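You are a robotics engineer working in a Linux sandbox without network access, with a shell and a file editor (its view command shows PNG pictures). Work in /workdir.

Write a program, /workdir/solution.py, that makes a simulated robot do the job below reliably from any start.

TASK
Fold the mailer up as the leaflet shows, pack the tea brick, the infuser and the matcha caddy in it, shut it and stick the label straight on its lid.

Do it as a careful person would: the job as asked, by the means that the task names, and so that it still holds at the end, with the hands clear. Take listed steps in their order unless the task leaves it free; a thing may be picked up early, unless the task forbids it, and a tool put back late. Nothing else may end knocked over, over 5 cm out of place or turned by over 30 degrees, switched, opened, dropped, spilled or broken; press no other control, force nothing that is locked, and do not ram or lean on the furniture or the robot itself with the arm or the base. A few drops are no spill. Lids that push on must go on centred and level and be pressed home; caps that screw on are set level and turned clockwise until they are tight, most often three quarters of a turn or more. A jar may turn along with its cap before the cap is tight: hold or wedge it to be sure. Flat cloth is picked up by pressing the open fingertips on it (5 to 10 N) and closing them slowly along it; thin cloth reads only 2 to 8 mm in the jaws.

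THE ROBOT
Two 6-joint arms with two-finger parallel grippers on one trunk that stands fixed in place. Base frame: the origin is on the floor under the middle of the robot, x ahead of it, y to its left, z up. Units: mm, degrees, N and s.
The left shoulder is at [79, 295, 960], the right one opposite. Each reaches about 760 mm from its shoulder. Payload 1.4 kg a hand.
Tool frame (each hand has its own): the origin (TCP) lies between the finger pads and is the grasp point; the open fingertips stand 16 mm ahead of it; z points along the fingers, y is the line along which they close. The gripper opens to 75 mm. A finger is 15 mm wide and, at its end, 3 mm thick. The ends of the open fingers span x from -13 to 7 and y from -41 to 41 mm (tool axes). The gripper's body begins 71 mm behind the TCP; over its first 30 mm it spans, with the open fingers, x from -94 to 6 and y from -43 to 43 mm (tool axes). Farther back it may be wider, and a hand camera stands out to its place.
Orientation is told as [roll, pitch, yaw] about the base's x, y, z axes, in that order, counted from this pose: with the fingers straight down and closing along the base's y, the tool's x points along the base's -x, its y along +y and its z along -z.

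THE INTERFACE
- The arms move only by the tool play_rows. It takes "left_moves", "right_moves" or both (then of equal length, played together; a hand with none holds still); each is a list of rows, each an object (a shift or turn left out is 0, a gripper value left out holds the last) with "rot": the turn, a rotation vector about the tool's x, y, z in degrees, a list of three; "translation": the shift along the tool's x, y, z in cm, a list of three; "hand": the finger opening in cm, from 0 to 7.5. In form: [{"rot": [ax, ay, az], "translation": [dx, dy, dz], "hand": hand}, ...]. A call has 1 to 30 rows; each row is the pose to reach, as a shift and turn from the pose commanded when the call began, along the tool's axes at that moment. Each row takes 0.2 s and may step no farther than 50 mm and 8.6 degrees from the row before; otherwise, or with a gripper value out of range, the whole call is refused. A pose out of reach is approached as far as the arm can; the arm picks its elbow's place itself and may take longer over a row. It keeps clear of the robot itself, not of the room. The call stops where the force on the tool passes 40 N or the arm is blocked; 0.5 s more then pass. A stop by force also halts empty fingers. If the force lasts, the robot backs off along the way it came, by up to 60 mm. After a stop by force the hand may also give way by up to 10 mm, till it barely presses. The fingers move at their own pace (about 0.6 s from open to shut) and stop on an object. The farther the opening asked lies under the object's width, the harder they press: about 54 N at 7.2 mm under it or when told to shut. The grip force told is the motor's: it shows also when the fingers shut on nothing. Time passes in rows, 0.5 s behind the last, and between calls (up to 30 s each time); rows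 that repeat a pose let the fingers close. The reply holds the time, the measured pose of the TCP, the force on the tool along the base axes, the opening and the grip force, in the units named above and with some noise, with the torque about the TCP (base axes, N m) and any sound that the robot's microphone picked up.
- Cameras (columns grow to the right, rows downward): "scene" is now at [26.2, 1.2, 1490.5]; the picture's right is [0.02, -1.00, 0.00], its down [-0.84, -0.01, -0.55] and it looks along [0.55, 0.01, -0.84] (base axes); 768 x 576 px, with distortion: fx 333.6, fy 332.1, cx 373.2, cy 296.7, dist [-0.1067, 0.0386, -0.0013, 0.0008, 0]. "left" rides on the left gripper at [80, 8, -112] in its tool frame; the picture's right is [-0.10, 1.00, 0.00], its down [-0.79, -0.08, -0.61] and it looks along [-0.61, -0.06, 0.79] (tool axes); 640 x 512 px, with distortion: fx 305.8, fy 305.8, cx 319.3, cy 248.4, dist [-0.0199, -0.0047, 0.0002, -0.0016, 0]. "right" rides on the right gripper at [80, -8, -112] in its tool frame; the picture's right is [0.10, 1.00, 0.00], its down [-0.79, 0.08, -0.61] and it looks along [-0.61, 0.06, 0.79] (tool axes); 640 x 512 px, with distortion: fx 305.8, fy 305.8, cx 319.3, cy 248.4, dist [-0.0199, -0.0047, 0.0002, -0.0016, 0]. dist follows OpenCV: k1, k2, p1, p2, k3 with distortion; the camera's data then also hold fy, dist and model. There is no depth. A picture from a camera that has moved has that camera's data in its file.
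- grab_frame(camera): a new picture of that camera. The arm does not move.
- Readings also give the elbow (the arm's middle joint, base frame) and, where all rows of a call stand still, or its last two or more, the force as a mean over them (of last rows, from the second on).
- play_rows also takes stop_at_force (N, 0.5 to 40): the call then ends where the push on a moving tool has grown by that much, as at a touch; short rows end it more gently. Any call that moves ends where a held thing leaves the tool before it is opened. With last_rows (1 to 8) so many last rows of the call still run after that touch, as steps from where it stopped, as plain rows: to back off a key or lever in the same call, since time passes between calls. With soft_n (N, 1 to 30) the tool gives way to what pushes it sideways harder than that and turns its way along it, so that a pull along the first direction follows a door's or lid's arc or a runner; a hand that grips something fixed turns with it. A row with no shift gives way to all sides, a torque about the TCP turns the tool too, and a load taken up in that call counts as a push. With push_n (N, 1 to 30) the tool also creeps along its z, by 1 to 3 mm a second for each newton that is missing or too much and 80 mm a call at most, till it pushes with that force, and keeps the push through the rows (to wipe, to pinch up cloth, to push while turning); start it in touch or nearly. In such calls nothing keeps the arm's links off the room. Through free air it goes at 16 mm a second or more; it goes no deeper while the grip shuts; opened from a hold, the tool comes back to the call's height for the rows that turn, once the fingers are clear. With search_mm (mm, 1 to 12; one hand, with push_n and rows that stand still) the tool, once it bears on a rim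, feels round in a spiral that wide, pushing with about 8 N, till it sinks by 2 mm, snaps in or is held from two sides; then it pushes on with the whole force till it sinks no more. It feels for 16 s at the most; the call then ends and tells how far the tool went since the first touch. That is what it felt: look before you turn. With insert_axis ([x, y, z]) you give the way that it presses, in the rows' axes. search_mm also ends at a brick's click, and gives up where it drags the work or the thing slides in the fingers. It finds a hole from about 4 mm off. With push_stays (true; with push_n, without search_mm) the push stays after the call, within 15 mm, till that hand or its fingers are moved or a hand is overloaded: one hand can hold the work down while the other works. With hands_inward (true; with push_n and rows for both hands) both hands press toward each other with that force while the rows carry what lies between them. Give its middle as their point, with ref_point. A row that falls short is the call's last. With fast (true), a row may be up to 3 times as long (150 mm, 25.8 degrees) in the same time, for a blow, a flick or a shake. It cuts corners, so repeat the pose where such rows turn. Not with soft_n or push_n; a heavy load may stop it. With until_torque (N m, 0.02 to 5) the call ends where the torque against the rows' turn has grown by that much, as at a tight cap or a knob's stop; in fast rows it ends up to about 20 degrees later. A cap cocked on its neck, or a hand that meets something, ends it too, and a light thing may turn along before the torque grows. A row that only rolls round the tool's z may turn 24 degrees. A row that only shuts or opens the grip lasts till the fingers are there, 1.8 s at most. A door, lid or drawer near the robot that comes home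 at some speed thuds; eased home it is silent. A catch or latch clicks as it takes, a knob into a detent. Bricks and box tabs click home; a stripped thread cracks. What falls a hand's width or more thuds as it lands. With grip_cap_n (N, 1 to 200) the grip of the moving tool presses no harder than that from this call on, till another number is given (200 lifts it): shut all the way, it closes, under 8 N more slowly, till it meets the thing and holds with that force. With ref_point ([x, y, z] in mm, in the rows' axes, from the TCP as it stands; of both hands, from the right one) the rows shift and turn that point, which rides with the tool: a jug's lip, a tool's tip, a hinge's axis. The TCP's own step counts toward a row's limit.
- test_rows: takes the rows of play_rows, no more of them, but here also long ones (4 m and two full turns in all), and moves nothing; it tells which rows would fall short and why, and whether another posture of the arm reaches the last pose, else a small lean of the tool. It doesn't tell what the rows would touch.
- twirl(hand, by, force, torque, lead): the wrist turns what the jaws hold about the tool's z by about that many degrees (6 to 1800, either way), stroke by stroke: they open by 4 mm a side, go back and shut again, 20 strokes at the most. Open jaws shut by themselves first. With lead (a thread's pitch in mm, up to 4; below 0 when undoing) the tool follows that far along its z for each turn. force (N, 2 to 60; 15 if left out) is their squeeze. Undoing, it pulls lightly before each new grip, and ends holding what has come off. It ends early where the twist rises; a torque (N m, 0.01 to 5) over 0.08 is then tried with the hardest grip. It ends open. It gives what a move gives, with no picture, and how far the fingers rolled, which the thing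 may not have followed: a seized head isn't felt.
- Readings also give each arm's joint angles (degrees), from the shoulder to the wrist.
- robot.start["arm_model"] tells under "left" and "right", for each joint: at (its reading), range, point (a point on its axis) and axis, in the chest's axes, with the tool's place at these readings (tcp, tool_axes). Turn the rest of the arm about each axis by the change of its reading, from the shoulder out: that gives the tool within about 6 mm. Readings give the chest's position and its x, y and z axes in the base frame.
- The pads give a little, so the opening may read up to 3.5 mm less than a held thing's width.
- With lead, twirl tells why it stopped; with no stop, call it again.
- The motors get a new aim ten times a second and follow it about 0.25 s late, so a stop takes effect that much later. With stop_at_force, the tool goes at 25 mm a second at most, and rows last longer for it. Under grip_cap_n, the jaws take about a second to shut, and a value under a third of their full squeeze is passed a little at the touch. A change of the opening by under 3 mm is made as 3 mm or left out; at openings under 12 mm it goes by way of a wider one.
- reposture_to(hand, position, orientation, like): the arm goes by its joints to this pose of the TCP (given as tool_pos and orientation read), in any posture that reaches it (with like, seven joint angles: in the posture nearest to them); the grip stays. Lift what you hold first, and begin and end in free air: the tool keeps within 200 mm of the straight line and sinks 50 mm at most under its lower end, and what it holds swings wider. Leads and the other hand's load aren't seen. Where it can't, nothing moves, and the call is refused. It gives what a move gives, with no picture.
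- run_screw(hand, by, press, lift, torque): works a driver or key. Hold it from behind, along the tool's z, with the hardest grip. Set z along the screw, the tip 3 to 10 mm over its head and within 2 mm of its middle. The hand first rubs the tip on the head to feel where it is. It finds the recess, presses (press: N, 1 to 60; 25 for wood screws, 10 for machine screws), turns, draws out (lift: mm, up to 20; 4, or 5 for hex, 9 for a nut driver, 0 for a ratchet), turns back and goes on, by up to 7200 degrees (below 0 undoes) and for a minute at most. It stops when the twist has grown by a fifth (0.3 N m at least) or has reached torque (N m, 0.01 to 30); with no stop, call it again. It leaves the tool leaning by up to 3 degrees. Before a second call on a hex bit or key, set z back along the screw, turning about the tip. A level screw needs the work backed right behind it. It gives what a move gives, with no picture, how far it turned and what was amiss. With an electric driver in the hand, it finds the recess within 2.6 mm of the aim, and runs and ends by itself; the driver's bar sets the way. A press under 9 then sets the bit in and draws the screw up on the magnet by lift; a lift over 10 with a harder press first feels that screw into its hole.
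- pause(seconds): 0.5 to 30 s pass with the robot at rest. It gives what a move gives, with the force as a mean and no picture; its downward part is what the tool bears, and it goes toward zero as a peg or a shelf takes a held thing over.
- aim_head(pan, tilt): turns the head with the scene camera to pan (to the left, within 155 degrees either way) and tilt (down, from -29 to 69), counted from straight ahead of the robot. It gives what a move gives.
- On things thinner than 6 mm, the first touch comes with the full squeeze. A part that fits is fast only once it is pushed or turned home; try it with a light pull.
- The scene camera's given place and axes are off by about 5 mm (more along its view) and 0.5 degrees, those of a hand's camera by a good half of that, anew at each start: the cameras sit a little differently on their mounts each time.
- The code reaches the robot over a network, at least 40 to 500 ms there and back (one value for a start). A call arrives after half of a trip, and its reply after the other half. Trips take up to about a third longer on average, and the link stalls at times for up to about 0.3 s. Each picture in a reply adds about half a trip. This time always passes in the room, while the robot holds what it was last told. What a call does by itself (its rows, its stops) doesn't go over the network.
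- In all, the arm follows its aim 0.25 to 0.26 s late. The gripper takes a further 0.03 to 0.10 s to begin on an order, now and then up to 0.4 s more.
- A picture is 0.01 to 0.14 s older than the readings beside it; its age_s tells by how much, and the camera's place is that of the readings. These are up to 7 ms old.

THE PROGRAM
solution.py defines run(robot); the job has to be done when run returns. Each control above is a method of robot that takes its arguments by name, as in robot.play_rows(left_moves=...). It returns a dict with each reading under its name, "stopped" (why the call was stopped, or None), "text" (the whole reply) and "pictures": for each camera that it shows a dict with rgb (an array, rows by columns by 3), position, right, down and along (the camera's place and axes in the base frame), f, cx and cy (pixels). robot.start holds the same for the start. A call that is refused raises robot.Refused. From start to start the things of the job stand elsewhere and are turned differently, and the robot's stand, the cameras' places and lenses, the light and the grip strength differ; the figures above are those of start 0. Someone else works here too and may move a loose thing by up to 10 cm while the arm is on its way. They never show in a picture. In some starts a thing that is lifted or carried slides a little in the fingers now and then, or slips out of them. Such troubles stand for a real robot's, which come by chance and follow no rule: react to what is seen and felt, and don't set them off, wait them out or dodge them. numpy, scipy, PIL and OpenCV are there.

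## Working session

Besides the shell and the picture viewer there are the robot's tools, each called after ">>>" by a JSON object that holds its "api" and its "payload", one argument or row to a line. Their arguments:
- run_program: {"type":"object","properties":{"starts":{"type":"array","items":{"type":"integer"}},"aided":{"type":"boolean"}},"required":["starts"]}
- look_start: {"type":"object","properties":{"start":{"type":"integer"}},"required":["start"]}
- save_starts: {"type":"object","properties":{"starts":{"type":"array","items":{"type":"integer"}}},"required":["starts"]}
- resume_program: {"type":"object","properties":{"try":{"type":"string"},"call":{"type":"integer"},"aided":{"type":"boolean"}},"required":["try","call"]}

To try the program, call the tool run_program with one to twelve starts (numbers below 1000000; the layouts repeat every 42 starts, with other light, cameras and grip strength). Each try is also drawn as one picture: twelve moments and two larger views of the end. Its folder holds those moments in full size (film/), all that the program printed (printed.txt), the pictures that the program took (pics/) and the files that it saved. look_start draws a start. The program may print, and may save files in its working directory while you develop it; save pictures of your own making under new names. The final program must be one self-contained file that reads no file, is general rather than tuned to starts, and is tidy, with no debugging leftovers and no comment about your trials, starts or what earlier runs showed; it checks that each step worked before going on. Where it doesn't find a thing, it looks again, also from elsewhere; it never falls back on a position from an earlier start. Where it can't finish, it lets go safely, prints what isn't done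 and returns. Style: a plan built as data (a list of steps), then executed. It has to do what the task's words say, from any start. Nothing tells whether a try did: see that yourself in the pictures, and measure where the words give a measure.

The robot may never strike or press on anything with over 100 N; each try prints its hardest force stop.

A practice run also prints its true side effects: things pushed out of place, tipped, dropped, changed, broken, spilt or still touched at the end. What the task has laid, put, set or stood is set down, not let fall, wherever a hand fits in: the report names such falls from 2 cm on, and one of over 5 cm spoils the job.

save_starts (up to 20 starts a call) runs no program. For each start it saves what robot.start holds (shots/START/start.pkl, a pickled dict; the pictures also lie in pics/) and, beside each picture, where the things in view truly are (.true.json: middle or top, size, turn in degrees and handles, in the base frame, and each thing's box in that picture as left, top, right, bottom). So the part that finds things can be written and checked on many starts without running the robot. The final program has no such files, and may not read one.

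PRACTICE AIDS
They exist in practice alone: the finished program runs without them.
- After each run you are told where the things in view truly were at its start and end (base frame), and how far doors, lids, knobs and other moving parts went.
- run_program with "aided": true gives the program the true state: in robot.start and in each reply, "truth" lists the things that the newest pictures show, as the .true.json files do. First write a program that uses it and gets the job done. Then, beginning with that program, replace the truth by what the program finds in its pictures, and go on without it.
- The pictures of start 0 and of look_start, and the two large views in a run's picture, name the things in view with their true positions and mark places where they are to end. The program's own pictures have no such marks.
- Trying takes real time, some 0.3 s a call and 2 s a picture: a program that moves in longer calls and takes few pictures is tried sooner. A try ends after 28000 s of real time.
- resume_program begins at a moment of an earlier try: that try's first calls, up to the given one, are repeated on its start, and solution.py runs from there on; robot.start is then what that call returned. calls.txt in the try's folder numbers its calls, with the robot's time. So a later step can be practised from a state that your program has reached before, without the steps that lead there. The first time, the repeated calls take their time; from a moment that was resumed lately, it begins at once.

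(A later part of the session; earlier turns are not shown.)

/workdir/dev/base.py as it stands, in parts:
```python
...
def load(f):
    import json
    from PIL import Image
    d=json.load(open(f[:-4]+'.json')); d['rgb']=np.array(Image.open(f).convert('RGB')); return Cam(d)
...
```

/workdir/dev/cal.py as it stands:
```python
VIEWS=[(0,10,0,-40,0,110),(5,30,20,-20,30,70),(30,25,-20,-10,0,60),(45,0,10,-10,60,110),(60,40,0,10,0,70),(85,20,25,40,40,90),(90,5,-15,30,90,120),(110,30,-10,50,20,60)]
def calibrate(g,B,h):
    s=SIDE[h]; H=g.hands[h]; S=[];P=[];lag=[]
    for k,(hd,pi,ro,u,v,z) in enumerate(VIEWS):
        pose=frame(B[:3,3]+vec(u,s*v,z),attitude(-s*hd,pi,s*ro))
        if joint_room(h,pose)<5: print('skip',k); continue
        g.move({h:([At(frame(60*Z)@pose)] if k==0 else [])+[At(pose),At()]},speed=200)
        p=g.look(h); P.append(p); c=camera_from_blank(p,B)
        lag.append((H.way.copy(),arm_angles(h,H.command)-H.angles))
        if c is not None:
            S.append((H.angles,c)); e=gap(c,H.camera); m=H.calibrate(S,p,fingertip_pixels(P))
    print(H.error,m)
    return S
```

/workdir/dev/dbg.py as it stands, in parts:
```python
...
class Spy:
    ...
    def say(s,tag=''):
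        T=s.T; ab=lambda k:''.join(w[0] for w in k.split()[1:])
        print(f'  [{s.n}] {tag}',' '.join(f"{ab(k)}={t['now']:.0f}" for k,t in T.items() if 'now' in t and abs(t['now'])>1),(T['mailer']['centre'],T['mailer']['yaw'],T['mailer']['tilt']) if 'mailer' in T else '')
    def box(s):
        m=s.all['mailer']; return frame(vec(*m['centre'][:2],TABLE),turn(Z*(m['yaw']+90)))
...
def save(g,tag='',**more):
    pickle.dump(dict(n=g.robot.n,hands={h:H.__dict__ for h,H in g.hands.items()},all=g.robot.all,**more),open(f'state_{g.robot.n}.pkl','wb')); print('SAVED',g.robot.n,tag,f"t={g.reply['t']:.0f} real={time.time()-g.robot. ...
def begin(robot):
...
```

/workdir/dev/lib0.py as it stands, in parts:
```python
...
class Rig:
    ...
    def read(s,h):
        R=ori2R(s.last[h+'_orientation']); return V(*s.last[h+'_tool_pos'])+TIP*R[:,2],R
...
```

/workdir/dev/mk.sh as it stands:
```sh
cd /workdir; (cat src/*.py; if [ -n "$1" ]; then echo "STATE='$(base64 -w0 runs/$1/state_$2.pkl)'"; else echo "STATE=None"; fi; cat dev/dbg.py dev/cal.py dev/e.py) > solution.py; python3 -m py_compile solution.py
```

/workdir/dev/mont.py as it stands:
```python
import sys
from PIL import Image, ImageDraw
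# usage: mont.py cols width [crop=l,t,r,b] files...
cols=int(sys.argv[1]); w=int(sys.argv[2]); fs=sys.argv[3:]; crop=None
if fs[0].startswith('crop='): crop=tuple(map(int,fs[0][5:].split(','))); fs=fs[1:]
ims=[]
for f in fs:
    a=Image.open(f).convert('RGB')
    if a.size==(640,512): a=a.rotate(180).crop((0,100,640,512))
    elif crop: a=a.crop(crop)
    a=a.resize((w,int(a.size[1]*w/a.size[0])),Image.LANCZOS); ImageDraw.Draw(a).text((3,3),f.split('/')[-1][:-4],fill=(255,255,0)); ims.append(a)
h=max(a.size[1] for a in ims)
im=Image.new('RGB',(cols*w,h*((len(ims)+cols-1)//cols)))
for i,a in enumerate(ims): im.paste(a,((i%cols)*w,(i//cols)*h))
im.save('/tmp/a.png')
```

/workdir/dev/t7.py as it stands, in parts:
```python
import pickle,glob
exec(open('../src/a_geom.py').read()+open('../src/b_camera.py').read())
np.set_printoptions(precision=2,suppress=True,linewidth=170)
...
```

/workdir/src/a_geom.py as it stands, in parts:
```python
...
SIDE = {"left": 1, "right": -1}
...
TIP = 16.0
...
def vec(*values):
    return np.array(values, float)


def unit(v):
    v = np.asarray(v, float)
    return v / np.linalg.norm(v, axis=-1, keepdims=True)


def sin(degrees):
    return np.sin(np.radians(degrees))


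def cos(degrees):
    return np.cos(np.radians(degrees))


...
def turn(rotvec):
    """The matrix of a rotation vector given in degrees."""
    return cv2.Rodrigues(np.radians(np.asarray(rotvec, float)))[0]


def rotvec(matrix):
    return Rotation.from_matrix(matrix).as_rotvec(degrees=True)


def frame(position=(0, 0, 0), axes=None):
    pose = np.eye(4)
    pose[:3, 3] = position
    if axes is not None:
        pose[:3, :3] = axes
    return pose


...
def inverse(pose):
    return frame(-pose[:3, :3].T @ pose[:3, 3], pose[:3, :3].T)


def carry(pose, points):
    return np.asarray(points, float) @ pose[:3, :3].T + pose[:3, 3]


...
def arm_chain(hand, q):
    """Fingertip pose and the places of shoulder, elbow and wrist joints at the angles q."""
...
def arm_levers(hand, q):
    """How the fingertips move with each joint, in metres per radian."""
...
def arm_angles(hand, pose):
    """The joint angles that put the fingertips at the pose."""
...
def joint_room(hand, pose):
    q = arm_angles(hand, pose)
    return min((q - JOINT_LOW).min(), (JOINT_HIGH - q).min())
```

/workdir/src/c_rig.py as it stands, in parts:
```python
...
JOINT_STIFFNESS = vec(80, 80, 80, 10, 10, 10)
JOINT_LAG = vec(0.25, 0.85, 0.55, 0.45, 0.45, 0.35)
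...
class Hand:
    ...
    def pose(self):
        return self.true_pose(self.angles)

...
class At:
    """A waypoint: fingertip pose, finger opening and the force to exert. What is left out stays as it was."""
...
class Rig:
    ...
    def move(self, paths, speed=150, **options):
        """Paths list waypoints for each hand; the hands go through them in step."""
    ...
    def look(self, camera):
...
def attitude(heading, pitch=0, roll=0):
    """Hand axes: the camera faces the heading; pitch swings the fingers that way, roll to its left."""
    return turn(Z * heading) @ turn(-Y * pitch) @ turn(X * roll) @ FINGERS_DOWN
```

>>> {"api": "resume_program", "payload": {
  "try": "006_start1",
  "call": 31,
  "aided": true
}}

```text
start 1: the program ran to its end; ended at 90 s after 20 calls; force stops 0; side effects: to box is still touched; picture: runs/009_start1/film.png
truly, at the start (base frame, mm): mailer middle [392.0, -33.0, 741.0], turned -89.0 degrees; tea brick middle [466.0, 345.0, 755.0], turned -75.0 degrees; mailer inside top [396.0, -33.0, 743.0], turned -89.0 degrees; infuser middle [546.0, 365.0, 757.0], turned -79.0 degrees; matcha caddy middle [386.0, 338.0, 757.0], turned -79.0 degrees; label middle [458.0, -340.0, 815.0], turned -92.0 degrees; label feeder middle [498.0, -341.0, 777.0], turned -92.0 degrees; mailer right inner wall middle [396.0, -215.0, 741.0], turned to 0.0 degrees (shut 90.0, open 0.0); mailer right wall top middle [395.0, -185.0, 741.0], turned to 0.0 degrees (shut 90.0, open 0.0); order tray middle [470.0, 349.0, 744.0], turned -79.0 degrees; mailer right front ear middle [313.0, -149.0, 741.0], turned to -0.0 degrees (shut 90.0, open 0.0); mailer right outer wall middle [395.0, -154.0, 741.0], turned to -0.0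 degrees (shut 90.0, open 0.0); mailer right back ear middle [476.0, -146.0, 741.0], turned to 0.0 degrees (shut 90.0, open 0.0); mailer front wall middle [309.0, -35.0, 741.0], turned to 0.0 degrees (shut 90.0, open 0.0)
truly, at the end (base frame, mm): mailer middle [392.0, -33.0, 741.0], turned -89.0 degrees; tea brick middle [466.0, 345.0, 755.0], turned -75.0 degrees; mailer inside top [396.0, -33.0, 743.0], turned -89.0 degrees; infuser middle [546.0, 365.0, 757.0], turned -79.0 degrees; matcha caddy middle [386.0, 338.0, 757.0], turned -79.0 degrees; label middle [458.0, -340.0, 815.0], turned -92.0 degrees; mailer left outer wall middle [389.0, 88.0, 742.0], turned to 0.1 degrees (shut 90.0, open 0.0); mailer front wall middle [309.0, -35.0, 742.0], turned to 0.1 degrees (shut 90.0, open 0.0); mailer back wall middle [475.0, -31.0, 741.0], turned to 0.0 degrees (shut 90.0, open 0.0); mailer right front ear middle [313.0, -149.0, 742.0], turned to -0.0 degrees (shut 90.0, open 0.0); mailer left front ear middle [308.0, 79.0, 742.0], turned to 0.0 degrees (shut 90.0, open 0.0); mailer left back ear middle [471.0, 83.0, 742.0], turned to 0.0 degrees (shut 90.0, open 0.0); mailer left wall top middle [388.0, 119.0, 742.0], turned to -0.0 degrees (shut 90.0, open 0.0); mailer left inner wall middle [388.0, 149.0, 742.0], turned to -0.0 degrees (shut 90.0, open 0.0); mailer right outer wall middle [395.0, -154.0, 741.0], turned to 0.0 degrees (shut 90.0, open 0.0); mailer lid middle [556.0, -29.0, 742.0], turned to -0.0 degrees (shut 90.0, open 0.0)
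truly, parts that move: mailer right inner wall turns from 90 (shut) to 0 (open) degrees: 0 at the start, 0 to 0 on the way, -0 at the end; mailer right wall top turns from 90 (shut) to 0 (open) degrees: 0 at the start, 0 to 0 on the way, -0 at the end; mailer right front ear turns from 90 (shut) to 0 (open) degrees: -0 at the start, -0 to -0 on the way, -0 at the end; mailer right outer wall turns from 90 (shut) to 0 (open) degrees: -0 at the start, -0 to -0 on the way, 0 at the end; mailer right back ear turns from 90 (shut) to 0 (open) degrees: 0 at the start, 0 to 0 on the way, 0 at the end; mailer front wall turns from 90 (shut) to 0 (open) degrees: 0 at the start, 0 to 0.2 on the way, 0.1 at the end; mailer left inner wall turns from 90 (shut) to 0 (open) degrees: 0 at the start, 0 to 0 on the way, -0 at the end; mailer left wall top turns from 90 (shut) to 0 (open) degrees: 0 at the start, 0 to 0 on the way, -0 at the end
   l aim[-0.  24.6  7.3] at[-5.4 28.3  2.1] F[-2.5  0.8 14.9] g75.0
   r aim[-117.   -43.7    3. ] at[-118.   -46.1    2.1] F[ 1.1 -1.3  7.8] g0.0
   r aim[-113.   -43.7    3. ] at[-108.9  -46.9    4.1] F[-7.8 -2.1  2.5] g0.0
  [35]   ([392.0, -33.0, 741.0], -89.0, 0)
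SAVED 35  t=57 real=15
   r aim[-109.7  -43.7   10.8] at[-90.5 -36.4  20. ] F[-2.6 -1.7 -1.4] g0.0
  [37]   ([392.0, -33.0, 741.0], -89.0, 0)
   r aim[-105.6  -43.7   22. ] at[-87.6 -36.8  29.1] F[-1.9  0.  -2.8] g0.0
  [39]   ([392.0, -33.0, 741.0], -89.0, 0)
   r aim[-95.3 -43.7  34.8] at[-86.5 -40.4  38.9] F[-1.4  0.8 -3.6] g0.0
  [41]   ([392.0, -33.0, 741.0], -89.0, 0)
   r aim[-76.3 -43.7  45.2] at[-77.8 -45.   44.7] F[-2.8  0.3  1. ] g0.0
  [43]   ([392.0, -33.0, 741.0], -89.0, 0)
   r aim[-58.5 -43.7  48. ] at[-60.6 -44.2  46.2] F[-4.3 -1.7  0.8] g0.0
  [45]   ([392.0, -33.0, 741.0], -89.0, 0)
   r aim[-40.7 -43.7  45.2] at[-42.6 -44.4  43.6] F[-3.5 -0.9  0.4] g0.0
  [47]   ([392.0, -33.0, 741.0], -89.0, 0)
SAVED 47  t=67 real=46
  [49]   ([392.0, -33.0, 741.0], -89.0, 0)
  [51]   ([392.0, -33.0, 741.0], -89.0, 0)
```

```bash
cd /workdir/runs/009_start1/; head -5 calls.txt; ls pics | grep png | tr '\n' ' '; cd pics; python3 /workdir/dev/mont.py 2 640 $(ls *_right.png | sed -n 2p) ../film/03*.png
```

```text
1 1.5 s play_rows
2 5.0 s play_rows
3 5.1 s grab_frame
4 7.0 s play_rows
5 7.1 s grab_frame
046_right.png 048_right.png 051_right.png 053_right.png 055_right.png 058_right.png 060_right.png 062_right.png 065_right.png 
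```

View /tmp/a.png

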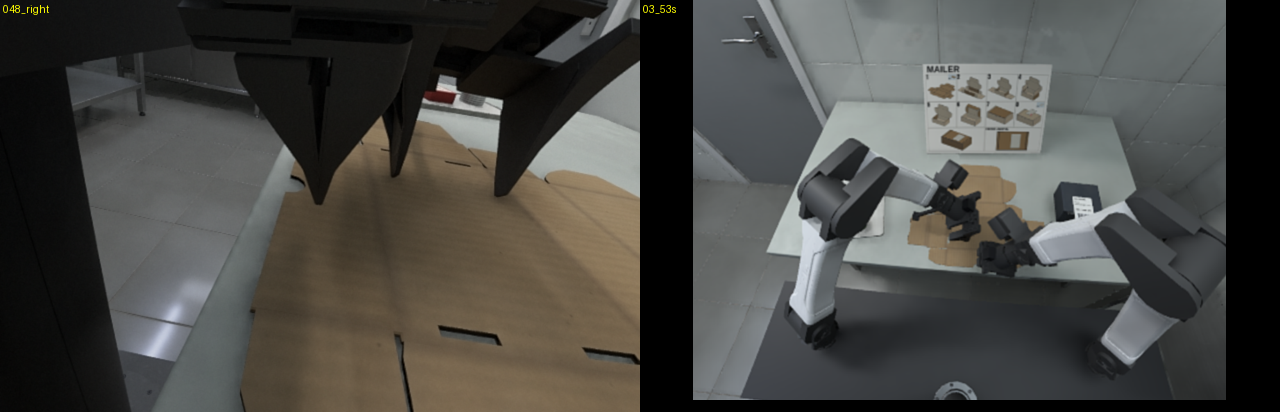

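```bash
cd /workdir/runs/009_start1/pics; python3 -c "
from PIL import Image
a=Image.open('046_right.png').rotate(180).crop((250,250,390,360)).resize((700,550),Image.LANCZOS).point(lambda v:min(255,v*2)); a.save('/tmp/a.png')"
```

```text
(no output)
```

View /tmp/a.png

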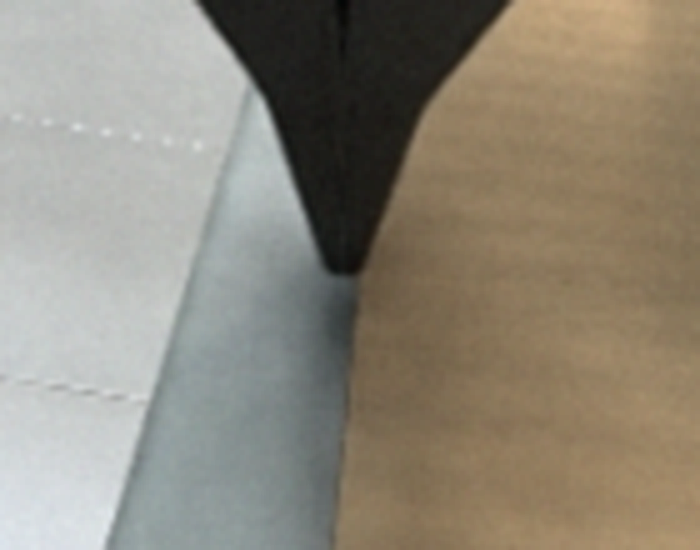

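```bash
cd /workdir; cat > dev/e.py <<'EOF'
def run(robot):
    robot,g,S=begin(robot); B=robot.box(); off=[vec(7,0,0)]
    P=lambda u,v,z,R,grip=None,push=None: At(B@frame(vec(u,v,z),R)@frame(-off[0]),grip,None if push is None else B[:3,:3]@vec(*push))
    L=attitude(-90,40)
    g.move(dict(left=[P(5,45,60,L,75),P(5,45,12,L)]))
    g.move(dict(left=[P(5,45,2.8,L),P(5,45,2.8,L,push=(0,0,-15))]),speed=20)
    for grip,roll,pitch in ((0,-20,25),(0,-35,10),(75,-10,25),(75,-25,25),(75,-40,10)):
        R=turn(Y*roll)@attitude(90,pitch); off[0]=vec(7,grip/2 if grip else -2,0); print(grip,roll,pitch)
        g.move(dict(right=[P(-116,-60,50,R,grip),P(-116,-60,12,R)]))
        g.move(dict(right=[P(-114,-60,0,R),P(-114,-60,0,R,push=(0,0,-2))]),speed=20)
        g.move(dict(right=[P(-110,-60,0,R,push=(4,0,-2))]),speed=10); print((inverse(B)@g.hands['right'].pose@frame(off[0]))[:3,3])
        g.look('right'); robot.say()
        g.move(dict(right=[P(-110,-60,6,R,push=(3,0,0))]),speed=10); print((inverse(B)@g.hands['right'].pose@frame(off[0]))[:3,3]); g.look('right'); robot.say()
        g.move(dict(right=[P(-125,-60,10,R,push=(0,0,0))]),speed=60); g.look('right'); robot.say()
EOF
sh dev/mk.sh 006_start1 31
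```

```text
(no output)
```

>>> {"api": "resume_program", "payload": {
  "try": "006_start1",
  "call": 31,
  "aided": true
}}

```text
start 1: the program crashed; ended at 66 s after 11 calls; force stops 0; side effects: to box is still touched; picture: runs/010_start1/film.png
truly, at the start (base frame, mm): mailer middle [392.0, -33.0, 741.0], turned -89.0 degrees; tea brick middle [466.0, 345.0, 755.0], turned -75.0 degrees; mailer inside top [396.0, -33.0, 743.0], turned -89.0 degrees; infuser middle [546.0, 365.0, 757.0], turned -79.0 degrees; matcha caddy middle [386.0, 338.0, 757.0], turned -79.0 degrees; label middle [458.0, -340.0, 815.0], turned -92.0 degrees; label feeder middle [498.0, -341.0, 777.0], turned -92.0 degrees; mailer right inner wall middle [396.0, -215.0, 741.0], turned to 0.0 degrees (shut 90.0, open 0.0); mailer right wall top middle [395.0, -185.0, 741.0], turned to 0.0 degrees (shut 90.0, open 0.0); order tray middle [470.0, 349.0, 744.0], turned -79.0 degrees; mailer right front ear middle [313.0, -149.0, 741.0], turned to -0.0 degrees (shut 90.0, open 0.0); mailer right outer wall middle [395.0, -154.0, 741.0], turned to -0.0 degrees (shut 90.0, open 0.0); mailer right back ear middle [476.0, -146.0, 741.0], turned to 0.0 degrees (shut 90.0, open 0.0); mailer front wall middle [309.0, -35.0, 741.0], turned to 0.0 degrees (shut 90.0, open 0.0)
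truly, at the end (base frame, mm): mailer middle [392.0, -33.0, 741.0], turned -89.0 degrees; tea brick middle [466.0, 345.0, 755.0], turned -75.0 degrees; mailer inside top [396.0, -33.0, 743.0], turned -89.0 degrees; infuser middle [546.0, 365.0, 757.0], turned -79.0 degrees; matcha caddy middle [386.0, 338.0, 757.0], turned -79.0 degrees; label middle [458.0, -340.0, 815.0], turned -92.0 degrees; mailer left outer wall middle [389.0, 88.0, 741.0], turned to 0.0 degrees (shut 90.0, open 0.0); mailer front wall middle [309.0, -35.0, 742.0], turned to 0.0 degrees (shut 90.0, open 0.0); mailer right front ear middle [313.0, -149.0, 742.0], turned to -0.0 degrees (shut 90.0, open 0.0); mailer back wall middle [475.0, -31.0, 741.0], turned to 0.0 degrees (shut 90.0, open 0.0); mailer left back ear middle [471.0, 83.0, 741.0], turned to 0.0 degrees (shut 90.0, open 0.0); mailer left wall top middle [388.0, 119.0, 742.0], turned to -0.0 degrees (shut 90.0, open 0.0); mailer left front ear middle [308.0, 79.0, 742.0], turned to 0.0 degrees (shut 90.0, open 0.0); mailer left inner wall middle [388.0, 149.0, 742.0], turned to -0.0 degrees (shut 90.0, open 0.0); mailer right outer wall middle [395.0, -154.0, 741.0], turned to 0.0 degrees (shut 90.0, open 0.0); mailer right wall top middle [395.0, -185.0, 742.0], turned to -0.0 degrees (shut 90.0, open 0.0)
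truly, parts that move: mailer right inner wall turns from 90 (shut) to 0 (open) degrees: 0 at the start, 0 to 0 on the way, 0 at the end; mailer right wall top turns from 90 (shut) to 0 (open) degrees: 0 at the start, 0 to 0 on the way, -0 at the end; mailer right front ear turns from 90 (shut) to 0 (open) degrees: -0 at the start, -0 to -0 on the way, -0 at the end; mailer right outer wall turns from 90 (shut) to 0 (open) degrees: -0 at the start, -0 to -0 on the way, 0 at the end; mailer right back ear turns from 90 (shut) to 0 (open) degrees: 0 at the start, 0 to 0 on the way, 0 at the end; mailer front wall turns from 90 (shut) to 0 (open) degrees: 0 at the start, 0 to 0 on the way, 0 at the end; mailer left inner wall turns from 90 (shut) to 0 (open) degrees: 0 at the start, 0 to 0 on the way, -0 at the end; mailer left wall top turns from 90 (shut) to 0 (open) degrees: 0 at the start, 0 to 0 on the way, -0 at the end
0 -20 25
[-113.   -64.9    0.9]
  [37]   ([392.0, -33.0, 741.0], -89.0, 0)
[-92.4 -53.1  17. ]
  [39]   ([392.0, -33.0, 741.0], -89.0, 0)
  [41]   ([392.0, -33.0, 741.0], -89.0, 0)
0 -35 10
   NOTE 42 ["right hand out of reach, approached as far as the arm can: row 6 (row 6: the arm would meet the robot's body; short by 19.0 mm and 0.0 degrees)"]
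Traceback (most recent call last):
  File "solution.py", line 523, in run
    g.move(dict(right=[P(-116,-60,50,R,grip),P(-116,-60,12,R)]))
    ~~~~~~^^^^^^^^^^^^^^^^^^^^^^^^^^^^^^^^^^^^^^^^^^^^^^^^^^^^^^
  File "solution.py", line 424, in move
    self.play({name: some[first:first + 30] for name, some in rows.items()}, options)
    ~~~~~~~~~^^^^^^^^^^^^^^^^^^^^^^^^^^^^^^^^^^^^^^^^^^^^^^^^^^^^^^^^^^^^^^^^^^^^^^^^
  File "solution.py", line 452, in play
    raise Trouble(self.reply["stopped"] or [l for l in self.reply["text"].split("\n") if "out of reach" in l][0])
<run_path>.Trouble: right hand out of reach, approached as far as the arm can: row 6 (row 6: the arm would meet the robot's body; short by 19.0 mm and 0.0 degrees)
```

```bash
cd /workdir; cat > dev/e.py <<'EOF'
def trial(g,h,poses):
    o=inverse(g.hands[h].command@frame(-TIP*Z)); rows=[o@p@frame(-TIP*Z) for p in poses]
    return g.robot._r.test_rows(**{h+'_moves':[dict(translation=(r[:3,3]/10).tolist(),rot=rotvec(r[:3,:3]).tolist()) for r in rows]})['text']
def run(robot):
    robot,g,S=begin(robot); B=robot.box(); off=[vec(7,0,0)]
    rng=np.random.default_rng(0); log=[]
    while len(log)<150:
        R=attitude(rng.uniform(-20,130),rng.uniform(-10,70),rng.uniform(-50,40)); a=frame(vec(400,-150,rng.uniform(745,860)),R); b=frame(-230*X)@a
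        if min(joint_room('right',a),joint_room('right',b))>3: log.append((a,b,trial(g,'right',[a,b])))
    print(time.time()-robot.t0); pickle.dump(log,open('plate.pkl','wb'))
    P=lambda u,v,z,R,grip=None,push=None: At(B@frame(vec(u,v,z),R)@frame(-off[0]),grip,None if push is None else B[:3,:3]@vec(*push))
    L=attitude(-90,40)
    g.move(dict(left=[P(5,45,60,L,75),P(5,45,12,L)]))
    log=[]
    while len(log)<200:
        R=attitude(rng.uniform(-20,130),rng.uniform(-10,50),rng.uniform(-40,40)); a=frame(vec(rng.uniform(330,460),-200,rng.uniform(745,830)),R); b=frame(260*Y)@a
        if min(joint_room('right',a),joint_room('right',b))>3: log.append((a,b,trial(g,'right',[a,b]),g.hands['left'].reading))
    pickle.dump(log,open('pair.pkl','wb'))
    g.move(dict(left=[P(5,45,2.8,L),P(5,45,2.8,L,push=(0,0,-15))]),speed=20)
    for grip,roll,pitch in ((75,10,20),(75,25,20),(75,40,10),(75,55,0),(0,35,10),(0,50,10)):
        R=turn(X*roll)@attitude(0,pitch); off[0]=vec(7,-grip/2-1.5,0); print(grip,roll,pitch)
        g.move(dict(right=[P(0,-213,50,R,grip),P(0,-213,12,R)]))
        g.move(dict(right=[P(0,-213,0,R),P(0,-213,0,R,push=(0,0,-2))]),speed=20)
        g.move(dict(right=[P(0,-208,0,R,push=(0,4,-2))]),speed=10); print((inverse(B)@g.hands['right'].pose@frame(off[0]))[:3,3])
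        g.look('right'); robot.say()
        g.move(dict(right=[P(0,-208,6,R,push=(0,3,0))]),speed=10); print((inverse(B)@g.hands['right'].pose@frame(off[0]))[:3,3]); g.look('right'); robot.say()
        g.move(dict(right=[P(0,-225,10,R,push=(0,0,0))]),speed=60); g.look('right'); robot.say()
EOF
sh dev/mk.sh 006_start1 31
```

```text
(no output)
```

>>> {"api": "resume_program", "payload": {
  "try": "006_start1",
  "call": 31,
  "aided": true
}}

```text
start 1: the program ran to its end; ended at 141 s after 400 calls; force stops 0; side effects: to box is still touched; to label is still touched; picture: runs/011_start1/film.png
truly, at the start (base frame, mm): mailer middle [392.0, -33.0, 741.0], turned -89.0 degrees; tea brick middle [466.0, 345.0, 755.0], turned -75.0 degrees; mailer inside top [396.0, -33.0, 743.0], turned -89.0 degrees; infuser middle [546.0, 365.0, 757.0], turned -79.0 degrees; matcha caddy middle [386.0, 338.0, 757.0], turned -79.0 degrees; label middle [458.0, -340.0, 815.0], turned -92.0 degrees; label feeder middle [498.0, -341.0, 777.0], turned -92.0 degrees; mailer right inner wall middle [396.0, -215.0, 741.0], turned to 0.0 degrees (shut 90.0, open 0.0); mailer right wall top middle [395.0, -185.0, 741.0], turned to 0.0 degrees (shut 90.0, open 0.0); order tray middle [470.0, 349.0, 744.0], turned -79.0 degrees; mailer right front ear middle [313.0, -149.0, 741.0], turned to -0.0 degrees (shut 90.0, open 0.0); mailer right outer wall middle [395.0, -154.0, 741.0], turned to -0.0 degrees (shut 90.0, open 0.0); mailer right back ear middle [476.0, -146.0, 741.0], turned to 0.0 degrees (shut 90.0, open 0.0); mailer front wall middle [309.0, -35.0, 741.0], turned to 0.0 degrees (shut 90.0, open 0.0)
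truly, at the end (base frame, mm): mailer middle [392.0, -33.0, 741.0], turned -89.0 degrees; tea brick middle [466.0, 345.0, 755.0], turned -75.0 degrees; mailer inside top [396.0, -33.0, 743.0], turned -89.0 degrees; infuser middle [546.0, 365.0, 757.0], turned -79.0 degrees; matcha caddy middle [386.0, 338.0, 757.0], turned -79.0 degrees; label middle [458.0, -339.0, 820.0], turned -92.0 degrees; mailer left outer wall middle [389.0, 88.0, 741.0], turned to 0.0 degrees (shut 90.0, open 0.0); mailer right inner wall middle [396.0, -215.0, 743.0], turned to 0.4 degrees (shut 90.0, open 0.0); mailer back wall middle [475.0, -31.0, 741.0], turned to 0.0 degrees (shut 90.0, open 0.0); mailer left wall top middle [388.0, 119.0, 742.0], turned to -0.0 degrees (shut 90.0, open 0.0); mailer right wall top middle [395.0, -185.0, 742.0], turned to 0.6 degrees (shut 90.0, open 0.0); mailer left back ear middle [471.0, 83.0, 742.0], turned to 0.0 degrees (shut 90.0, open 0.0); mailer front wall middle [309.0, -35.0, 742.0], turned to 0.0 degrees (shut 90.0, open 0.0); mailer left front ear middle [308.0, 79.0, 742.0], turned to 0.0 degrees (shut 90.0, open 0.0); mailer right outer wall middle [395.0, -154.0, 742.0], turned to 0.7 degrees (shut 90.0, open 0.0); mailer left inner wall middle [388.0, 149.0, 742.0], turned to -0.0 degrees (shut 90.0, open 0.0)
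truly, parts that move: mailer right inner wall turns from 90 (shut) to 0 (open) degrees: 0 at the start, 0 to 0.4 on the way, 0.4 at the end; mailer right wall top turns from 90 (shut) to 0 (open) degrees: 0 at the start, 0 to 0.7 on the way, 0.6 at the end; mailer right front ear turns from 90 (shut) to 0 (open) degrees: -0 at the start, -0 to -0 on the way, -0 at the end; mailer right outer wall turns from 90 (shut) to 0 (open) degrees: -0 at the start, -0 to 2.1 on the way, 0.7 at the end; mailer right back ear turns from 90 (shut) to 0 (open) degrees: 0 at the start, 0 to 0 on the way, 0 at the end; mailer front wall turns from 90 (shut) to 0 (open) degrees: 0 at the start, 0 to 0 on the way, 0 at the end; mailer left inner wall turns from 90 (shut) to 0 (open) degrees: 0 at the start, 0 to 0 on the way, -0 at the end; mailer left wall top turns from 90 (shut) to 0 (open) degrees: 0 at the start, 0 to 0 on the way, -0 at the end
59.38937854766846
75 10 20
[  -1.6 -209.7   -0.4]
  [37]   ([392.0, -33.0, 741.0], -89.0, 0)
[  -1.9 -203.1    6. ]
  [39]  row=2 ([392.0, -33.0, 741.0], -89.0, 0)
  [41]   ([392.0, -33.0, 741.0], -89.0, 0)
75 25 20
[  -0.3 -209.    13.1]
  [45]   ([392.0, -33.0, 741.0], -89.0, 0)
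[  -0.7 -206.5   15. ]
  [47]   ([392.0, -33.0, 741.0], -89.0, 0)
  [49]   ([392.0, -33.0, 741.0], -89.0, 0)
75 40 10
[  -0.3 -204.7   43.2]
  [53]   ([392.0, -33.0, 741.0], -89.0, 0)
[  -0.3 -205.1   43.6]
  [55]   ([392.0, -33.0, 741.0], -89.0, 0)
  [57]   ([392.0, -33.0, 741.0], -89.0, 0)
75 55 0
[  -7.5 -202.9   64.8]
  [61]   ([392.0, -33.0, 741.0], -89.0, 0)
[  -7.  -202.8   65.1]
  [63]   ([392.0, -33.0, 741.0], -89.0, 0)
  [65]   ([392.0, -33.0, 741.0], -89.0, 0)
0 35 10
[  -1.2 -205.    38.8]
  [69]   ([392.0, -33.0, 741.0], -89.0, 0)
[  -1.2 -205.4   39.6]
  [71]   ([392.0, -33.0, 741.0], -89.0, 0)
  [73]   ([392.0, -33.0, 741.0], -89.0, 0)
0 50 10
[  -0.4 -200.3   55.1]
  [77]   ([392.0, -33.0, 741.0], -89.0, 0)
[  -0.1 -200.1   56. ]
  [79]   ([392.0, -33.0, 741.0], -89.0, 0)
  [81]   ([392.0, -33.0, 741.0], -89.0, 0)
```

```bash
cd /workdir/dev; cat > t8.py <<'EOF'
import pickle,re,collections
exec(open('../src/a_geom.py').read())
np.set_printoptions(precision=1,suppress=True,linewidth=170)
for f in ('plate','pair'):
    L=pickle.load(open(f'../runs/011_start1/{f}.pkl','rb'))
    for k,n in collections.Counter(re.sub(r'-?[\d.]+','#',l[2])[:230] for l in L).most_common(4): print(n,k)
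    print([float(m.group(1)) for l in L if (m:=re.search(r'short by ([\d.]+)',l[2]))][:30])
EOF
python3 t8.py
```

```text
130 right hand would fall short: row # (row #: the arm would meet the robot's body; short by # mm and # degrees; no clear posture reaches the last pose from here)
16 right hand would fall short: row # (row #: the arm would meet the robot's body; short by # mm and # degrees; no clear posture reaches the last pose from here; it does with the tool turned by [#, #, #] degrees about the base axes)
4 every row is in reach
[137.0, 66.0, 17.0, 47.0, 166.0, 55.0, 59.0, 165.0, 111.0, 148.0, 64.0, 36.0, 23.0, 40.0, 22.0, 144.0, 33.0, 65.0, 55.0, 72.0, 13.0, 44.0, 148.0, 148.0, 61.0, 43.0, 58.0, 36.0, 17.0, 111.0]
103 right hand would fall short: row # (row #: the arm would meet the other arm; short by # mm and # degrees; no clear posture reaches the last pose from here; it does with the tool turned by [#, #, #] degrees about the base axes)
78 right hand would fall short: row # (row #: the arm would meet the other arm; short by # mm and # degrees; no clear posture reaches the last pose from here)
17 every row is in reach
2 right hand would fall short: row # (row #: the arm would meet the other arm; short by # mm and # degrees; another posture of the arm reaches the last pose)
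[11.0, 70.0, 37.0, 33.0, 11.0, 36.0, 24.0, 70.0, 88.0, 121.0, 52.0, 92.0, 83.0, 80.0, 40.0, 79.0, 59.0, 127.0, 199.0, 125.0, 33.0, 85.0, 65.0, 36.0, 125.0, 47.0, 11.0, 128.0, 137.0, 16.0]
```

```bash
cd /workdir/dev; cat > t9.py <<'EOF'
import pickle,re,collections
exec(open('../src/a_geom.py').read())
np.set_printoptions(precision=1,suppress=True,linewidth=170)
def get(f):
    o=[]
    for l in pickle.load(open(f'../runs/011_start1/{f}.pkl','rb')):
        m=re.search(r'row 2: the arm would meet.*?short by ([\d.]+)',l[2])
        if m and 'row 1' not in l[2]:
            d=unit(l[0][:3,3]-l[1][:3,3]); P=frame(d*float(m.group(1)))@l[1]
            o.append([('right',)+arm_chain('right',arm_angles('right',P))]+([('left',)+arm_chain('left',arm_angles('left',l[3]))] if len(l)>3 else []))
    return o
PL,PR=get('plate'),get('pair')
x0=dict(px=160,pz=853,margin=5,camr=14,camx=80,camz=-128,motr=30,barr=11,barx=39,bary=33,barz=-98,fy=50,fz=-72,fr=10,fx0=-5,fx1=-70,m5r=32,m5a=40,m5b=70,cuffr=33,cuffw=15,tipr=4,forer=25)
def parts(c,p):
    h,P,(sh,el,cu,wr,mo)=c; k=unit(mo-wr); n=np.cross(k,unit(wr-cu)); s=SIDE[h]
    C={'cam':[(p['camx'],8*s,p['camz'])]*2+[p['camr']],'mot':[(-44,0,-135),(-44,0,-182),p['motr']]}
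    for a in (1,-1):
        C['bar%d'%a]=[(-44+a*p['barx'],-p['bary'],p['barz']),(-44+a*p['barx'],p['bary'],p['barz']),p['barr']]
        C['f%d'%a]=[(p['fx0'],a*p['fy'],p['fz']),(p['fx1'],a*p['fy'],p['fz']),p['fr']]
        C['tip%d'%a]=[(0,a*39,-4),(-5,a*42,-60),p['tipr']]
    C={k_:[*carry(P,v[:2]),v[2]] for k_,v in C.items()}
    C['m5']=[wr+k*p['m5a'],wr+k*p['m5b'],p['m5r']]; C['cuff']=[cu+n*p['cuffw'],cu-n*p['cuffw'],p['cuffr']]; C['fore']=[cu,cu+.3*(el-cu),p['forer']]
    t=np.linspace(0,1,7)[:,None]
    return np.vstack([a+t*(b-a) for a,b,r in C.values()]),np.repeat([v[2] for v in C.values()],7),np.repeat(list(C),7)
def res(x,names=False):
    p=dict(zip(x0,x)); o=[];N=[]
    for (c,) in PL:
        Q,r,n=parts(c,p); d=np.hypot(np.maximum(Q[:,0]-p['px'],0),np.maximum(np.maximum(p['pz']-Q[:,2],Q[:,2]-893),0))-r; o.append(d.min()-p['margin']); N.append(n[d.argmin()])
    for a,b in PR:
        Q,r,n=parts(a,p); Q2,r2,n2=parts(b,p); d=np.linalg.norm(Q[:,None]-Q2,axis=2)-r[:,None]-r2; i,j=np.unravel_index(d.argmin(),d.shape); o.append(d.min()-p['margin']); N.append(n[i]+'-'+n2[j])
    if names: return np.array(o),np.array(N)
    return np.r_[o,(x-np.array(list(x0.values())))/4]
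r=least_squares(res,np.array(list(x0.values()),float),loss='soft_l1',f_scale=2,max_nfev=25)
print({k:round(float(v),1) for k,v in zip(x0,r.x)}); o,N=res(r.x,True)
for n in sorted(set(N)): print(n,(N==n).sum(),np.percentile(o[N==n],[0,25,50,75,100]))
EOF
python3 t9.py
```

```text
{'px': 176.4, 'pz': 772.1, 'margin': -7.2, 'camr': 7.2, 'camx': 92.3, 'camz': -141.0, 'motr': 15.3, 'barr': 7.5, 'barx': 36.4, 'bary': 44.1, 'barz': -99.6, 'fy': 56.8, 'fz': -66.3, 'fr': 7.2, 'fx0': 12.9, 'fx1': -78.5, 'm5r': 45.2, 'm5a': 52.3, 'm5b': 52.6, 'cuffr': 40.6, 'cuffw': 24.7, 'tipr': 6.6, 'forer': 25.0}
bar-1 4 [-0.3 -0.3  0.6  1.7  2.4]
bar-1-bar-1 19 [-3.2 -1.8 -0.2  0.6  2.8]
bar-1-f-1 6 [-2.7 -0.3  0.8  1.8  3.8]
bar-1-f1 4 [-2.9 -0.9  0.4  2.   4.6]
bar-1-m5 1 [6.5 6.5 6.5 6.5 6.5]
bar-1-mot 2 [0.1 0.9 1.7 2.5 3.3]
bar1 13 [-0.3 -0.3 -0.3 -0.3 -0.3]
bar1-bar-1 5 [-2.9 -2.   0.1  0.4  1.9]
bar1-f-1 8 [-2.2 -1.4 -0.4  0.9  5.4]
bar1-f1 1 [1.7 1.7 1.7 1.7 1.7]
cam 31 [-0.1 -0.1 -0.1 -0.1  1.1]
cuff 2 [-2.  -1.4 -0.8 -0.2  0.4]
cuff-m5 2 [-3.6 -3.2 -2.7 -2.3 -1.9]
f-1 6 [-0.1 -0.1 -0.1 -0.1 -0.1]
f-1-bar-1 7 [-3.1 -1.  -0.5  0.9  1.4]
f-1-bar1 2 [-6.  -5.3 -4.6 -3.9 -3.2]
f-1-f1 3 [-3.4 -2.8 -2.2  1.5  5.2]
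f-1-mot 1 [3.4 3.4 3.4 3.4 3.4]
f1 66 [-0.1 -0.1 -0.1 -0.1  1.4]
f1-bar-1 11 [-1.8 -0.9  0.6  4.9 17.4]
f1-bar1 9 [-5.2 -0.3  0.5  0.6  1.9]
f1-f-1 13 [-4.4 -1.9 -0.4  0.9  2.1]
f1-f1 1 [1. 1. 1. 1. 1.]
f1-m5 2 [5.2 5.5 5.8 6.2 6.5]
f1-mot 5 [-6.4 -2.4  2.   5.4  6.5]
f1-tip-1 3 [-3.7 -2.7 -1.8 -1.6 -1.3]
m5 2 [-22.6 -18.1 -13.6  -9.1  -4.6]
m5-bar-1 13 [-4.1 -0.9 -0.1  2.4  8.3]
m5-cuff 22 [-6.3 -2.1  1.3  2.9  9.7]
m5-f1 1 [-3.4 -3.4 -3.4 -3.4 -3.4]
m5-m5 24 [-10.4  -4.6  -0.3   2.8   9.9]
mot 2 [-8.1 -6.4 -4.7 -3.  -1.3]
mot-f-1 1 [-5.9 -5.9 -5.9 -5.9 -5.9]
mot-f1 2 [-0.   0.2  0.5  0.7  1. ]
tip-1 1 [0.6 0.6 0.6 0.6 0.6]
tip-1-f1 1 [8.8 8.8 8.8 8.8 8.8]
tip-1-tip-1 1 [0. 0. 0. 0. 0.]
tip-1-tip1 1 [-3.2 -3.2 -3.2 -3.2 -3.2]
tip1 19 [0.6 0.6 0.6 0.6 0.6]
tip1-bar1 2 [-0.4  1.2  2.8  4.4  6. ]
tip1-f-1 4 [-0.9 -0.1  0.6  4.6 15.1]
tip1-tip-1 5 [-5.1 -4.  -1.3 -1.1 -0.9]
tip1-tip1 1 [2.1 2.1 2.1 2.1 2.1]
```

```bash
cd /workdir/dev; python3 - <<'EOF'
s=open('t9.py').read()
s=s.replace("d=np.hypot(np.maximum(Q[:,0]-p['px'],0),np.maximum(np.maximum(p['pz']-Q[:,2],Q[:,2]-893),0))-r; o.append(d.min()-p['margin'])","e=np.c_[Q[:,0]-p['px'],np.maximum(p['pz']-Q[:,2],Q[:,2]-p['pt'])]; d=np.linalg.norm(np.maximum(e,0),axis=1)+np.minimum(e.max(1),0)-r; o.append(d.min()-p['m2'])").replace("margin=5,","margin=5,m2=5,pt=893,")
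open('t9.py','w').write(s)
EOF
python3 t9.py | awk 'NR==1 || $2>2'
```

```text
{'px': 159.8, 'pz': 803.0, 'margin': -1.9, 'm2': 9.3, 'pt': 861.1, 'camr': 12.6, 'camx': 80.5, 'camz': -138.5, 'motr': 19.3, 'barr': 4.7, 'barx': 39.9, 'bary': 41.6, 'barz': -100.5, 'fy': 56.0, 'fz': -70.3, 'fr': 4.3, 'fx0': 0.0, 'fx1': -72.2, 'm5r': 38.5, 'm5a': 42.1, 'm5b': 59.0, 'cuffr': 48.2, 'cuffw': 12.3, 'tipr': 2.7, 'forer': 25.0}
bar-1 3 [3.8 4.7 5.6 5.7 5.9]
bar-1-bar-1 16 [-4.1 -2.6 -0.2  2.1  6.8]
bar-1-f-1 5 [-2.5 -0.4  0.2  0.4  2.9]
bar-1-f1 7 [-3.2 -2.  -0.8  4.2  5.8]
bar-1-mot 5 [-7.  -4.8 -1.4 -1.3  1.4]
bar1-bar-1 4 [-0.1 -0.   0.1  0.4  0.8]
bar1-f-1 5 [-4.2 -3.  -0.9 -0.5  1.1]
cam 31 [-4.7 -1.8  0.   1.4  6.5]
f-1 5 [-3.6 -0.2  1.3  1.4  7.9]
f-1-bar-1 6 [-2.7 -1.2 -0.3  0.2  0.5]
f1 55 [-5.2 -1.4  0.2  1.9  8.3]
f1-bar-1 11 [-2.1 -0.9  0.3  2.9 23.6]
f1-f-1 11 [-4.  -2.6 -0.2  0.2  0.8]
f1-mot 10 [-9.7 -2.5  3.8  6.7  8.3]
m5-bar-1 15 [-5.6 -2.4 -0.7  1.2  6.5]
m5-cuff 27 [-6.7 -1.6  0.7  1.6 11. ]
m5-m5 24 [-8.2 -3.1 -0.4  3.1 10.6]
mot 4 [1.4 1.6 1.8 2.1 2.2]
mot-bar-1 4 [-4.  -0.6  2.7  5.6  7.6]
mot-f-1 6 [-7.3 -4.8 -1.1  0.2  1. ]
mot-f1 3 [-6.8 -5.1 -3.3 -2.4 -1.5]
tip-1 5 [-2.1 -1.6  0.1  2.6  4.6]
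tip1 40 [-4.7 -2.3 -0.6  0.5 14.7]
tip1-f-1 4 [-0.2  2.7  5.4 10.1 19. ]
```

```bash
cd /workdir; cat > dev/e.py <<'EOF'
def run(robot):
    robot,g,S=begin(robot); B=robot.box(); off=[vec(6,0,0)]
    P=lambda u,v,z,R,grip=None,push=None: At(B@frame(vec(u,v,z),R)@frame(-off[0]),grip,None if push is None else B[:3,:3]@vec(*push))
    def st(tag=''):
        H=g.hands['right']; tau=JOINT_STIFFNESS*np.radians(arm_angles('right',H.command)-H.angles); w=1/(JOINT_STIFFNESS*JOINT_LAG)
        F=np.linalg.lstsq(arm_levers('right',H.angles).T*w[:,None],tau*w,rcond=None)[0]
        g.look('right'); robot.say(f"{tag} {(inverse(B)@H.pose@frame(off[0]))[:3,3]} F{F}")
    L=attitude(-90,45)
    g.move(dict(left=[P(20,60,60,L,75),P(20,60,12,L)]))
    g.move(dict(left=[P(20,60,2.8,L),P(20,60,2.8,L,push=(0,0,-15))]),speed=20)
    R=turn(Y*-12)@attitude(90,25); off[0]=vec(6,37.5,0)
    g.move(dict(right=[P(-115,-60,50,R,75),P(-115,-60,12,R)]))
    g.move(dict(right=[P(-114,-60,0,R),P(-114,-60,0,R,push=(0,0,-2))]),speed=20)
    g.move(dict(right=[P(-110,-60,0,R,push=(4,0,-2))]),speed=10); st()
    for a in (6,12,25,45):
        g.move(dict(right=[P(-55.5-54*cos(a),-60,52*sin(a),R,push=(3*max(cos(a*2),0),0,0))]),speed=15); st(a)
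    g.move(dict(right=[P(-125,-60,38,R)]),speed=60); st('free'); save(g)
    g.move(dict(right=[P(-125,-60,60,R),At(grip=0)]),speed=60); off[0]=vec(6,0,0); R=attitude(90,25)
    g.move(dict(right=[P(-125,-60,60,R),P(-125,-60,5,R)]),speed=60)
    for u,z in ((-80,42),(-58,42),(-42,42),(-30,35),(-22,25),(-18,12)):
        g.move(dict(right=[P(-100,-60,8,R),P(-85,-60,35,R),P(min(u,-45),-60,42,R),P(u,-60,z,R)]),speed=40); st('held')
        g.move(dict(right=[P(-60,-60,65,R),P(-125,-60,55,R),P(-125,-60,8,R)]),speed=80); st('free')
    robot.pause(seconds=30); st('later')
EOF
sh dev/mk.sh 006_start1 31
```

```text
(no output)
```

>>> {"api": "resume_program", "payload": {
  "try": "006_start1",
  "call": 31,
  "aided": true
}}

```text
start 1: the program ran to its end; ended at 146 s after 44 calls; force stops 0; side effects: to box is still touched; to box back is still touched; picture: runs/012_start1/film.png
truly, at the start (base frame, mm): mailer middle [392.0, -33.0, 741.0], turned -89.0 degrees; tea brick middle [466.0, 345.0, 755.0], turned -75.0 degrees; mailer inside top [396.0, -33.0, 743.0], turned -89.0 degrees; infuser middle [546.0, 365.0, 757.0], turned -79.0 degrees; matcha caddy middle [386.0, 338.0, 757.0], turned -79.0 degrees; label middle [458.0, -340.0, 815.0], turned -92.0 degrees; label feeder middle [498.0, -341.0, 777.0], turned -92.0 degrees; mailer right inner wall middle [396.0, -215.0, 741.0], turned to 0.0 degrees (shut 90.0, open 0.0); mailer right wall top middle [395.0, -185.0, 741.0], turned to 0.0 degrees (shut 90.0, open 0.0); order tray middle [470.0, 349.0, 744.0], turned -79.0 degrees; mailer right front ear middle [313.0, -149.0, 741.0], turned to -0.0 degrees (shut 90.0, open 0.0); mailer right outer wall middle [395.0,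 -154.0, 741.0], turned to -0.0 degrees (shut 90.0, open 0.0); mailer right back ear middle [476.0, -146.0, 741.0], turned to 0.0 degrees (shut 90.0, open 0.0); mailer front wall middle [309.0, -35.0, 741.0], turned to 0.0 degrees (shut 90.0, open 0.0)
truly, at the end (base frame, mm): mailer middle [392.0, -33.0, 741.0], turned -89.0 degrees; tea brick middle [466.0, 345.0, 755.0], turned -75.0 degrees; mailer inside top [396.0, -33.0, 743.0], turned -89.0 degrees; infuser middle [546.0, 365.0, 757.0], turned -79.0 degrees; matcha caddy middle [386.0, 338.0, 757.0], turned -79.0 degrees; label middle [458.0, -340.0, 815.0], turned -92.0 degrees; mailer left outer wall middle [389.0, 88.0, 742.0], turned to 0.0 degrees (shut 90.0, open 0.0); mailer right front ear middle [313.0, -150.0, 742.0], turned to -0.0 degrees (shut 90.0, open 0.0); mailer left back ear middle [471.0, 83.0, 742.0], turned to 0.0 degrees (shut 90.0, open 0.0); mailer front wall middle [309.0, -35.0, 742.0], turned to 1.0 degrees (shut 90.0, open 0.0); mailer left wall top middle [388.0, 119.0, 742.0], turned to -0.0 degrees (shut 90.0, open 0.0); mailer back wall middle [475.0, -31.0, 741.0], turned to 0.0 degrees (shut 90.0, open 0.0); mailer left front ear middle [308.0, 79.0, 742.0], turned to 0.0 degrees (shut 90.0, open 0.0); mailer left inner wall middle [387.0, 149.0, 742.0], turned to -0.0 degrees (shut 90.0, open 0.0); mailer right outer wall middle [395.0, -154.0, 742.0], turned to -0.0 degrees (shut 90.0, open 0.0); mailer left lid wing middle [555.0, 73.0, 742.0], turned to 0.0 degrees (shut 90.0, open 0.0)
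truly, parts that move: mailer right inner wall turns from 90 (shut) to 0 (open) degrees: 0 at the start, 0 to 0 on the way, -0 at the end; mailer right wall top turns from 90 (shut) to 0 (open) degrees: 0 at the start, 0 to 0 on the way, -0 at the end; mailer right front ear turns from 90 (shut) to 0 (open) degrees: -0 at the start, -0 to -0 on the way, -0 at the end; mailer right outer wall turns from 90 (shut) to 0 (open) degrees: -0 at the start, -0 to -0 on the way, -0 at the end; mailer right back ear turns from 90 (shut) to 0 (open) degrees: 0 at the start, 0 to 0 on the way, 0 at the end; mailer front wall turns from 90 (shut) to 0 (open) degrees: 0 at the start, 0 to 3.5 on the way, 1 at the end; mailer left inner wall turns from 90 (shut) to 0 (open) degrees: 0 at the start, 0 to 0 on the way, -0 at the end; mailer left wall top turns from 90 (shut) to 0 (open) degrees: 0 at the start, 0 to 0 on the way, -0 at the end
  [37]  [-107.6  -64.     0.5] F[ 4.6  1.8 -6.1]  ([392.0, -33.0, 741.0], -89.0, 0)
  [39] 6 [-107.4  -63.6    4.7] F[ 0.7 -0.9  6.2] fw=4 ([392.0, -33.0, 741.0], -89.0, 0)
  [41] 12 [-89.6 -53.5  19.4] F[ 0.5 -0.2  1.1] fw=1 ([392.0, -33.0, 741.0], -89.0, 0)
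  [43] 25 [-88.7 -55.4  28.3] F[-1.8 -1.6  4.7] fw=1 ([392.0, -33.0, 741.0], -89.0, 0)
  [45] 45 [-94.1 -60.1  39.5] F[-0.8 -0.8  3.3] fw=1 ([392.0, -33.0, 741.0], -89.0, 0)
  [47] free [-124.9  -60.2   39.4] F[ 0.4  0.4 -0.8] fw=1 ([392.0, -33.0, 741.0], -89.0, 0)
SAVED 47  t=68 real=38
  [51] held [-79.6 -59.5  42.9] F[-0.  -0.6  2.8] fw=1 ([392.0, -33.0, 741.0], -89.0, 0)
  [53] free [-128.1  -60.8    6.3] F[ 0.3  0.4 -2.8] fw=1 ([392.0, -33.0, 741.0], -89.0, 0)
  [55] held [-59.7 -61.3  40.3] F[-0.4 -0.6  1.4]  ([392.0, -33.0, 741.0], -89.0, 0)
  [57] free [-126.2  -61.5    6.7] F[ 0.3  1.3 -5.1]  ([392.0, -33.0, 741.0], -89.0, 0)
  [59] held [-43.5 -58.9  41.5] F[-0.2 -0.7  1.8]  ([392.0, -33.0, 741.0], -89.0, 0)
  [61] free [-126.1  -60.     6. ] F[ 0.3  0.8 -4. ]  ([392.0, -33.0, 741.0], -89.0, 0)
  [63] held [-31.7 -60.2  33.9] F[-0.3 -0.6  1.7]  ([392.0, -33.0, 741.0], -89.0, 0)
  [65] free [-128.5  -61.3    5.4] F[ 0.2  0.1 -1.2]  ([392.0, -33.0, 741.0], -89.0, 0)
  [67] held [-23.  -59.4  24.3] F[ 0.2 -0.2  0.8]  ([392.0, -33.0, 741.0], -89.0, 0)
  [69] free [-127.8  -62.1    5.4] F[ 0.1  0.6 -2.7]  ([392.0, -33.0, 741.0], -89.0, 0)
  [71] held [-18.5 -61.5  10.8] F[0.2 0.3 0.5]  ([392.0, -33.0, 741.0], -89.0, 0)
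  [73] free [-124.8  -62.3    6.1] F[ 0.3  1.8 -6.2]  ([392.0, -33.0, 741.0], -89.0, 0)
  [75] later [-124.8  -62.3    6.1] F[ 0.3  1.8 -6.2]  ([392.0, -33.0, 741.0], -89.0, 0)
```

```bash
cd /workdir; python3 - <<'EOF'
s=open('dev/e.py').read()
a=s.index("    g.move(dict(right=[P(-110,-60,0,R,push=(4,0,-2))])"); b=s.index("    g.move(dict(right=[P(-125,-60,38,R)])")
s=s[:a]+'''    g.move(dict(right=[P(-110,-60,0,R,push=(8,0,-2))]+[P(-55.5-54.5*cos(a),-60,54.5*sin(a),R,push=(8*cos(a),0,1-8*sin(a))) for a in (5,10,15,20)]),speed=25); st()
    g.move(dict(right=[P(-112,-60,18,R,push=(0,0,0))]),speed=25); st('free')
    g.move(dict(right=[P(-116,-60,10,R),P(-114,-60,0,R),P(-114,-60,0,R,push=(0,0,-1)),P(-108,-60,0,R,push=(3,0,-1))]),speed=25); st()
    for a in (12,25,45):
        g.move(dict(right=[P(-55.5-50*cos(a),-60,45*sin(a),R,push=(3*max(cos(a*2),0),0,0))]),speed=25); st(a)
'''+s[b:]
open('dev/e.py','w').write(s)
EOF
sh dev/mk.sh 006_start1 31
```

```text
(no output)
```

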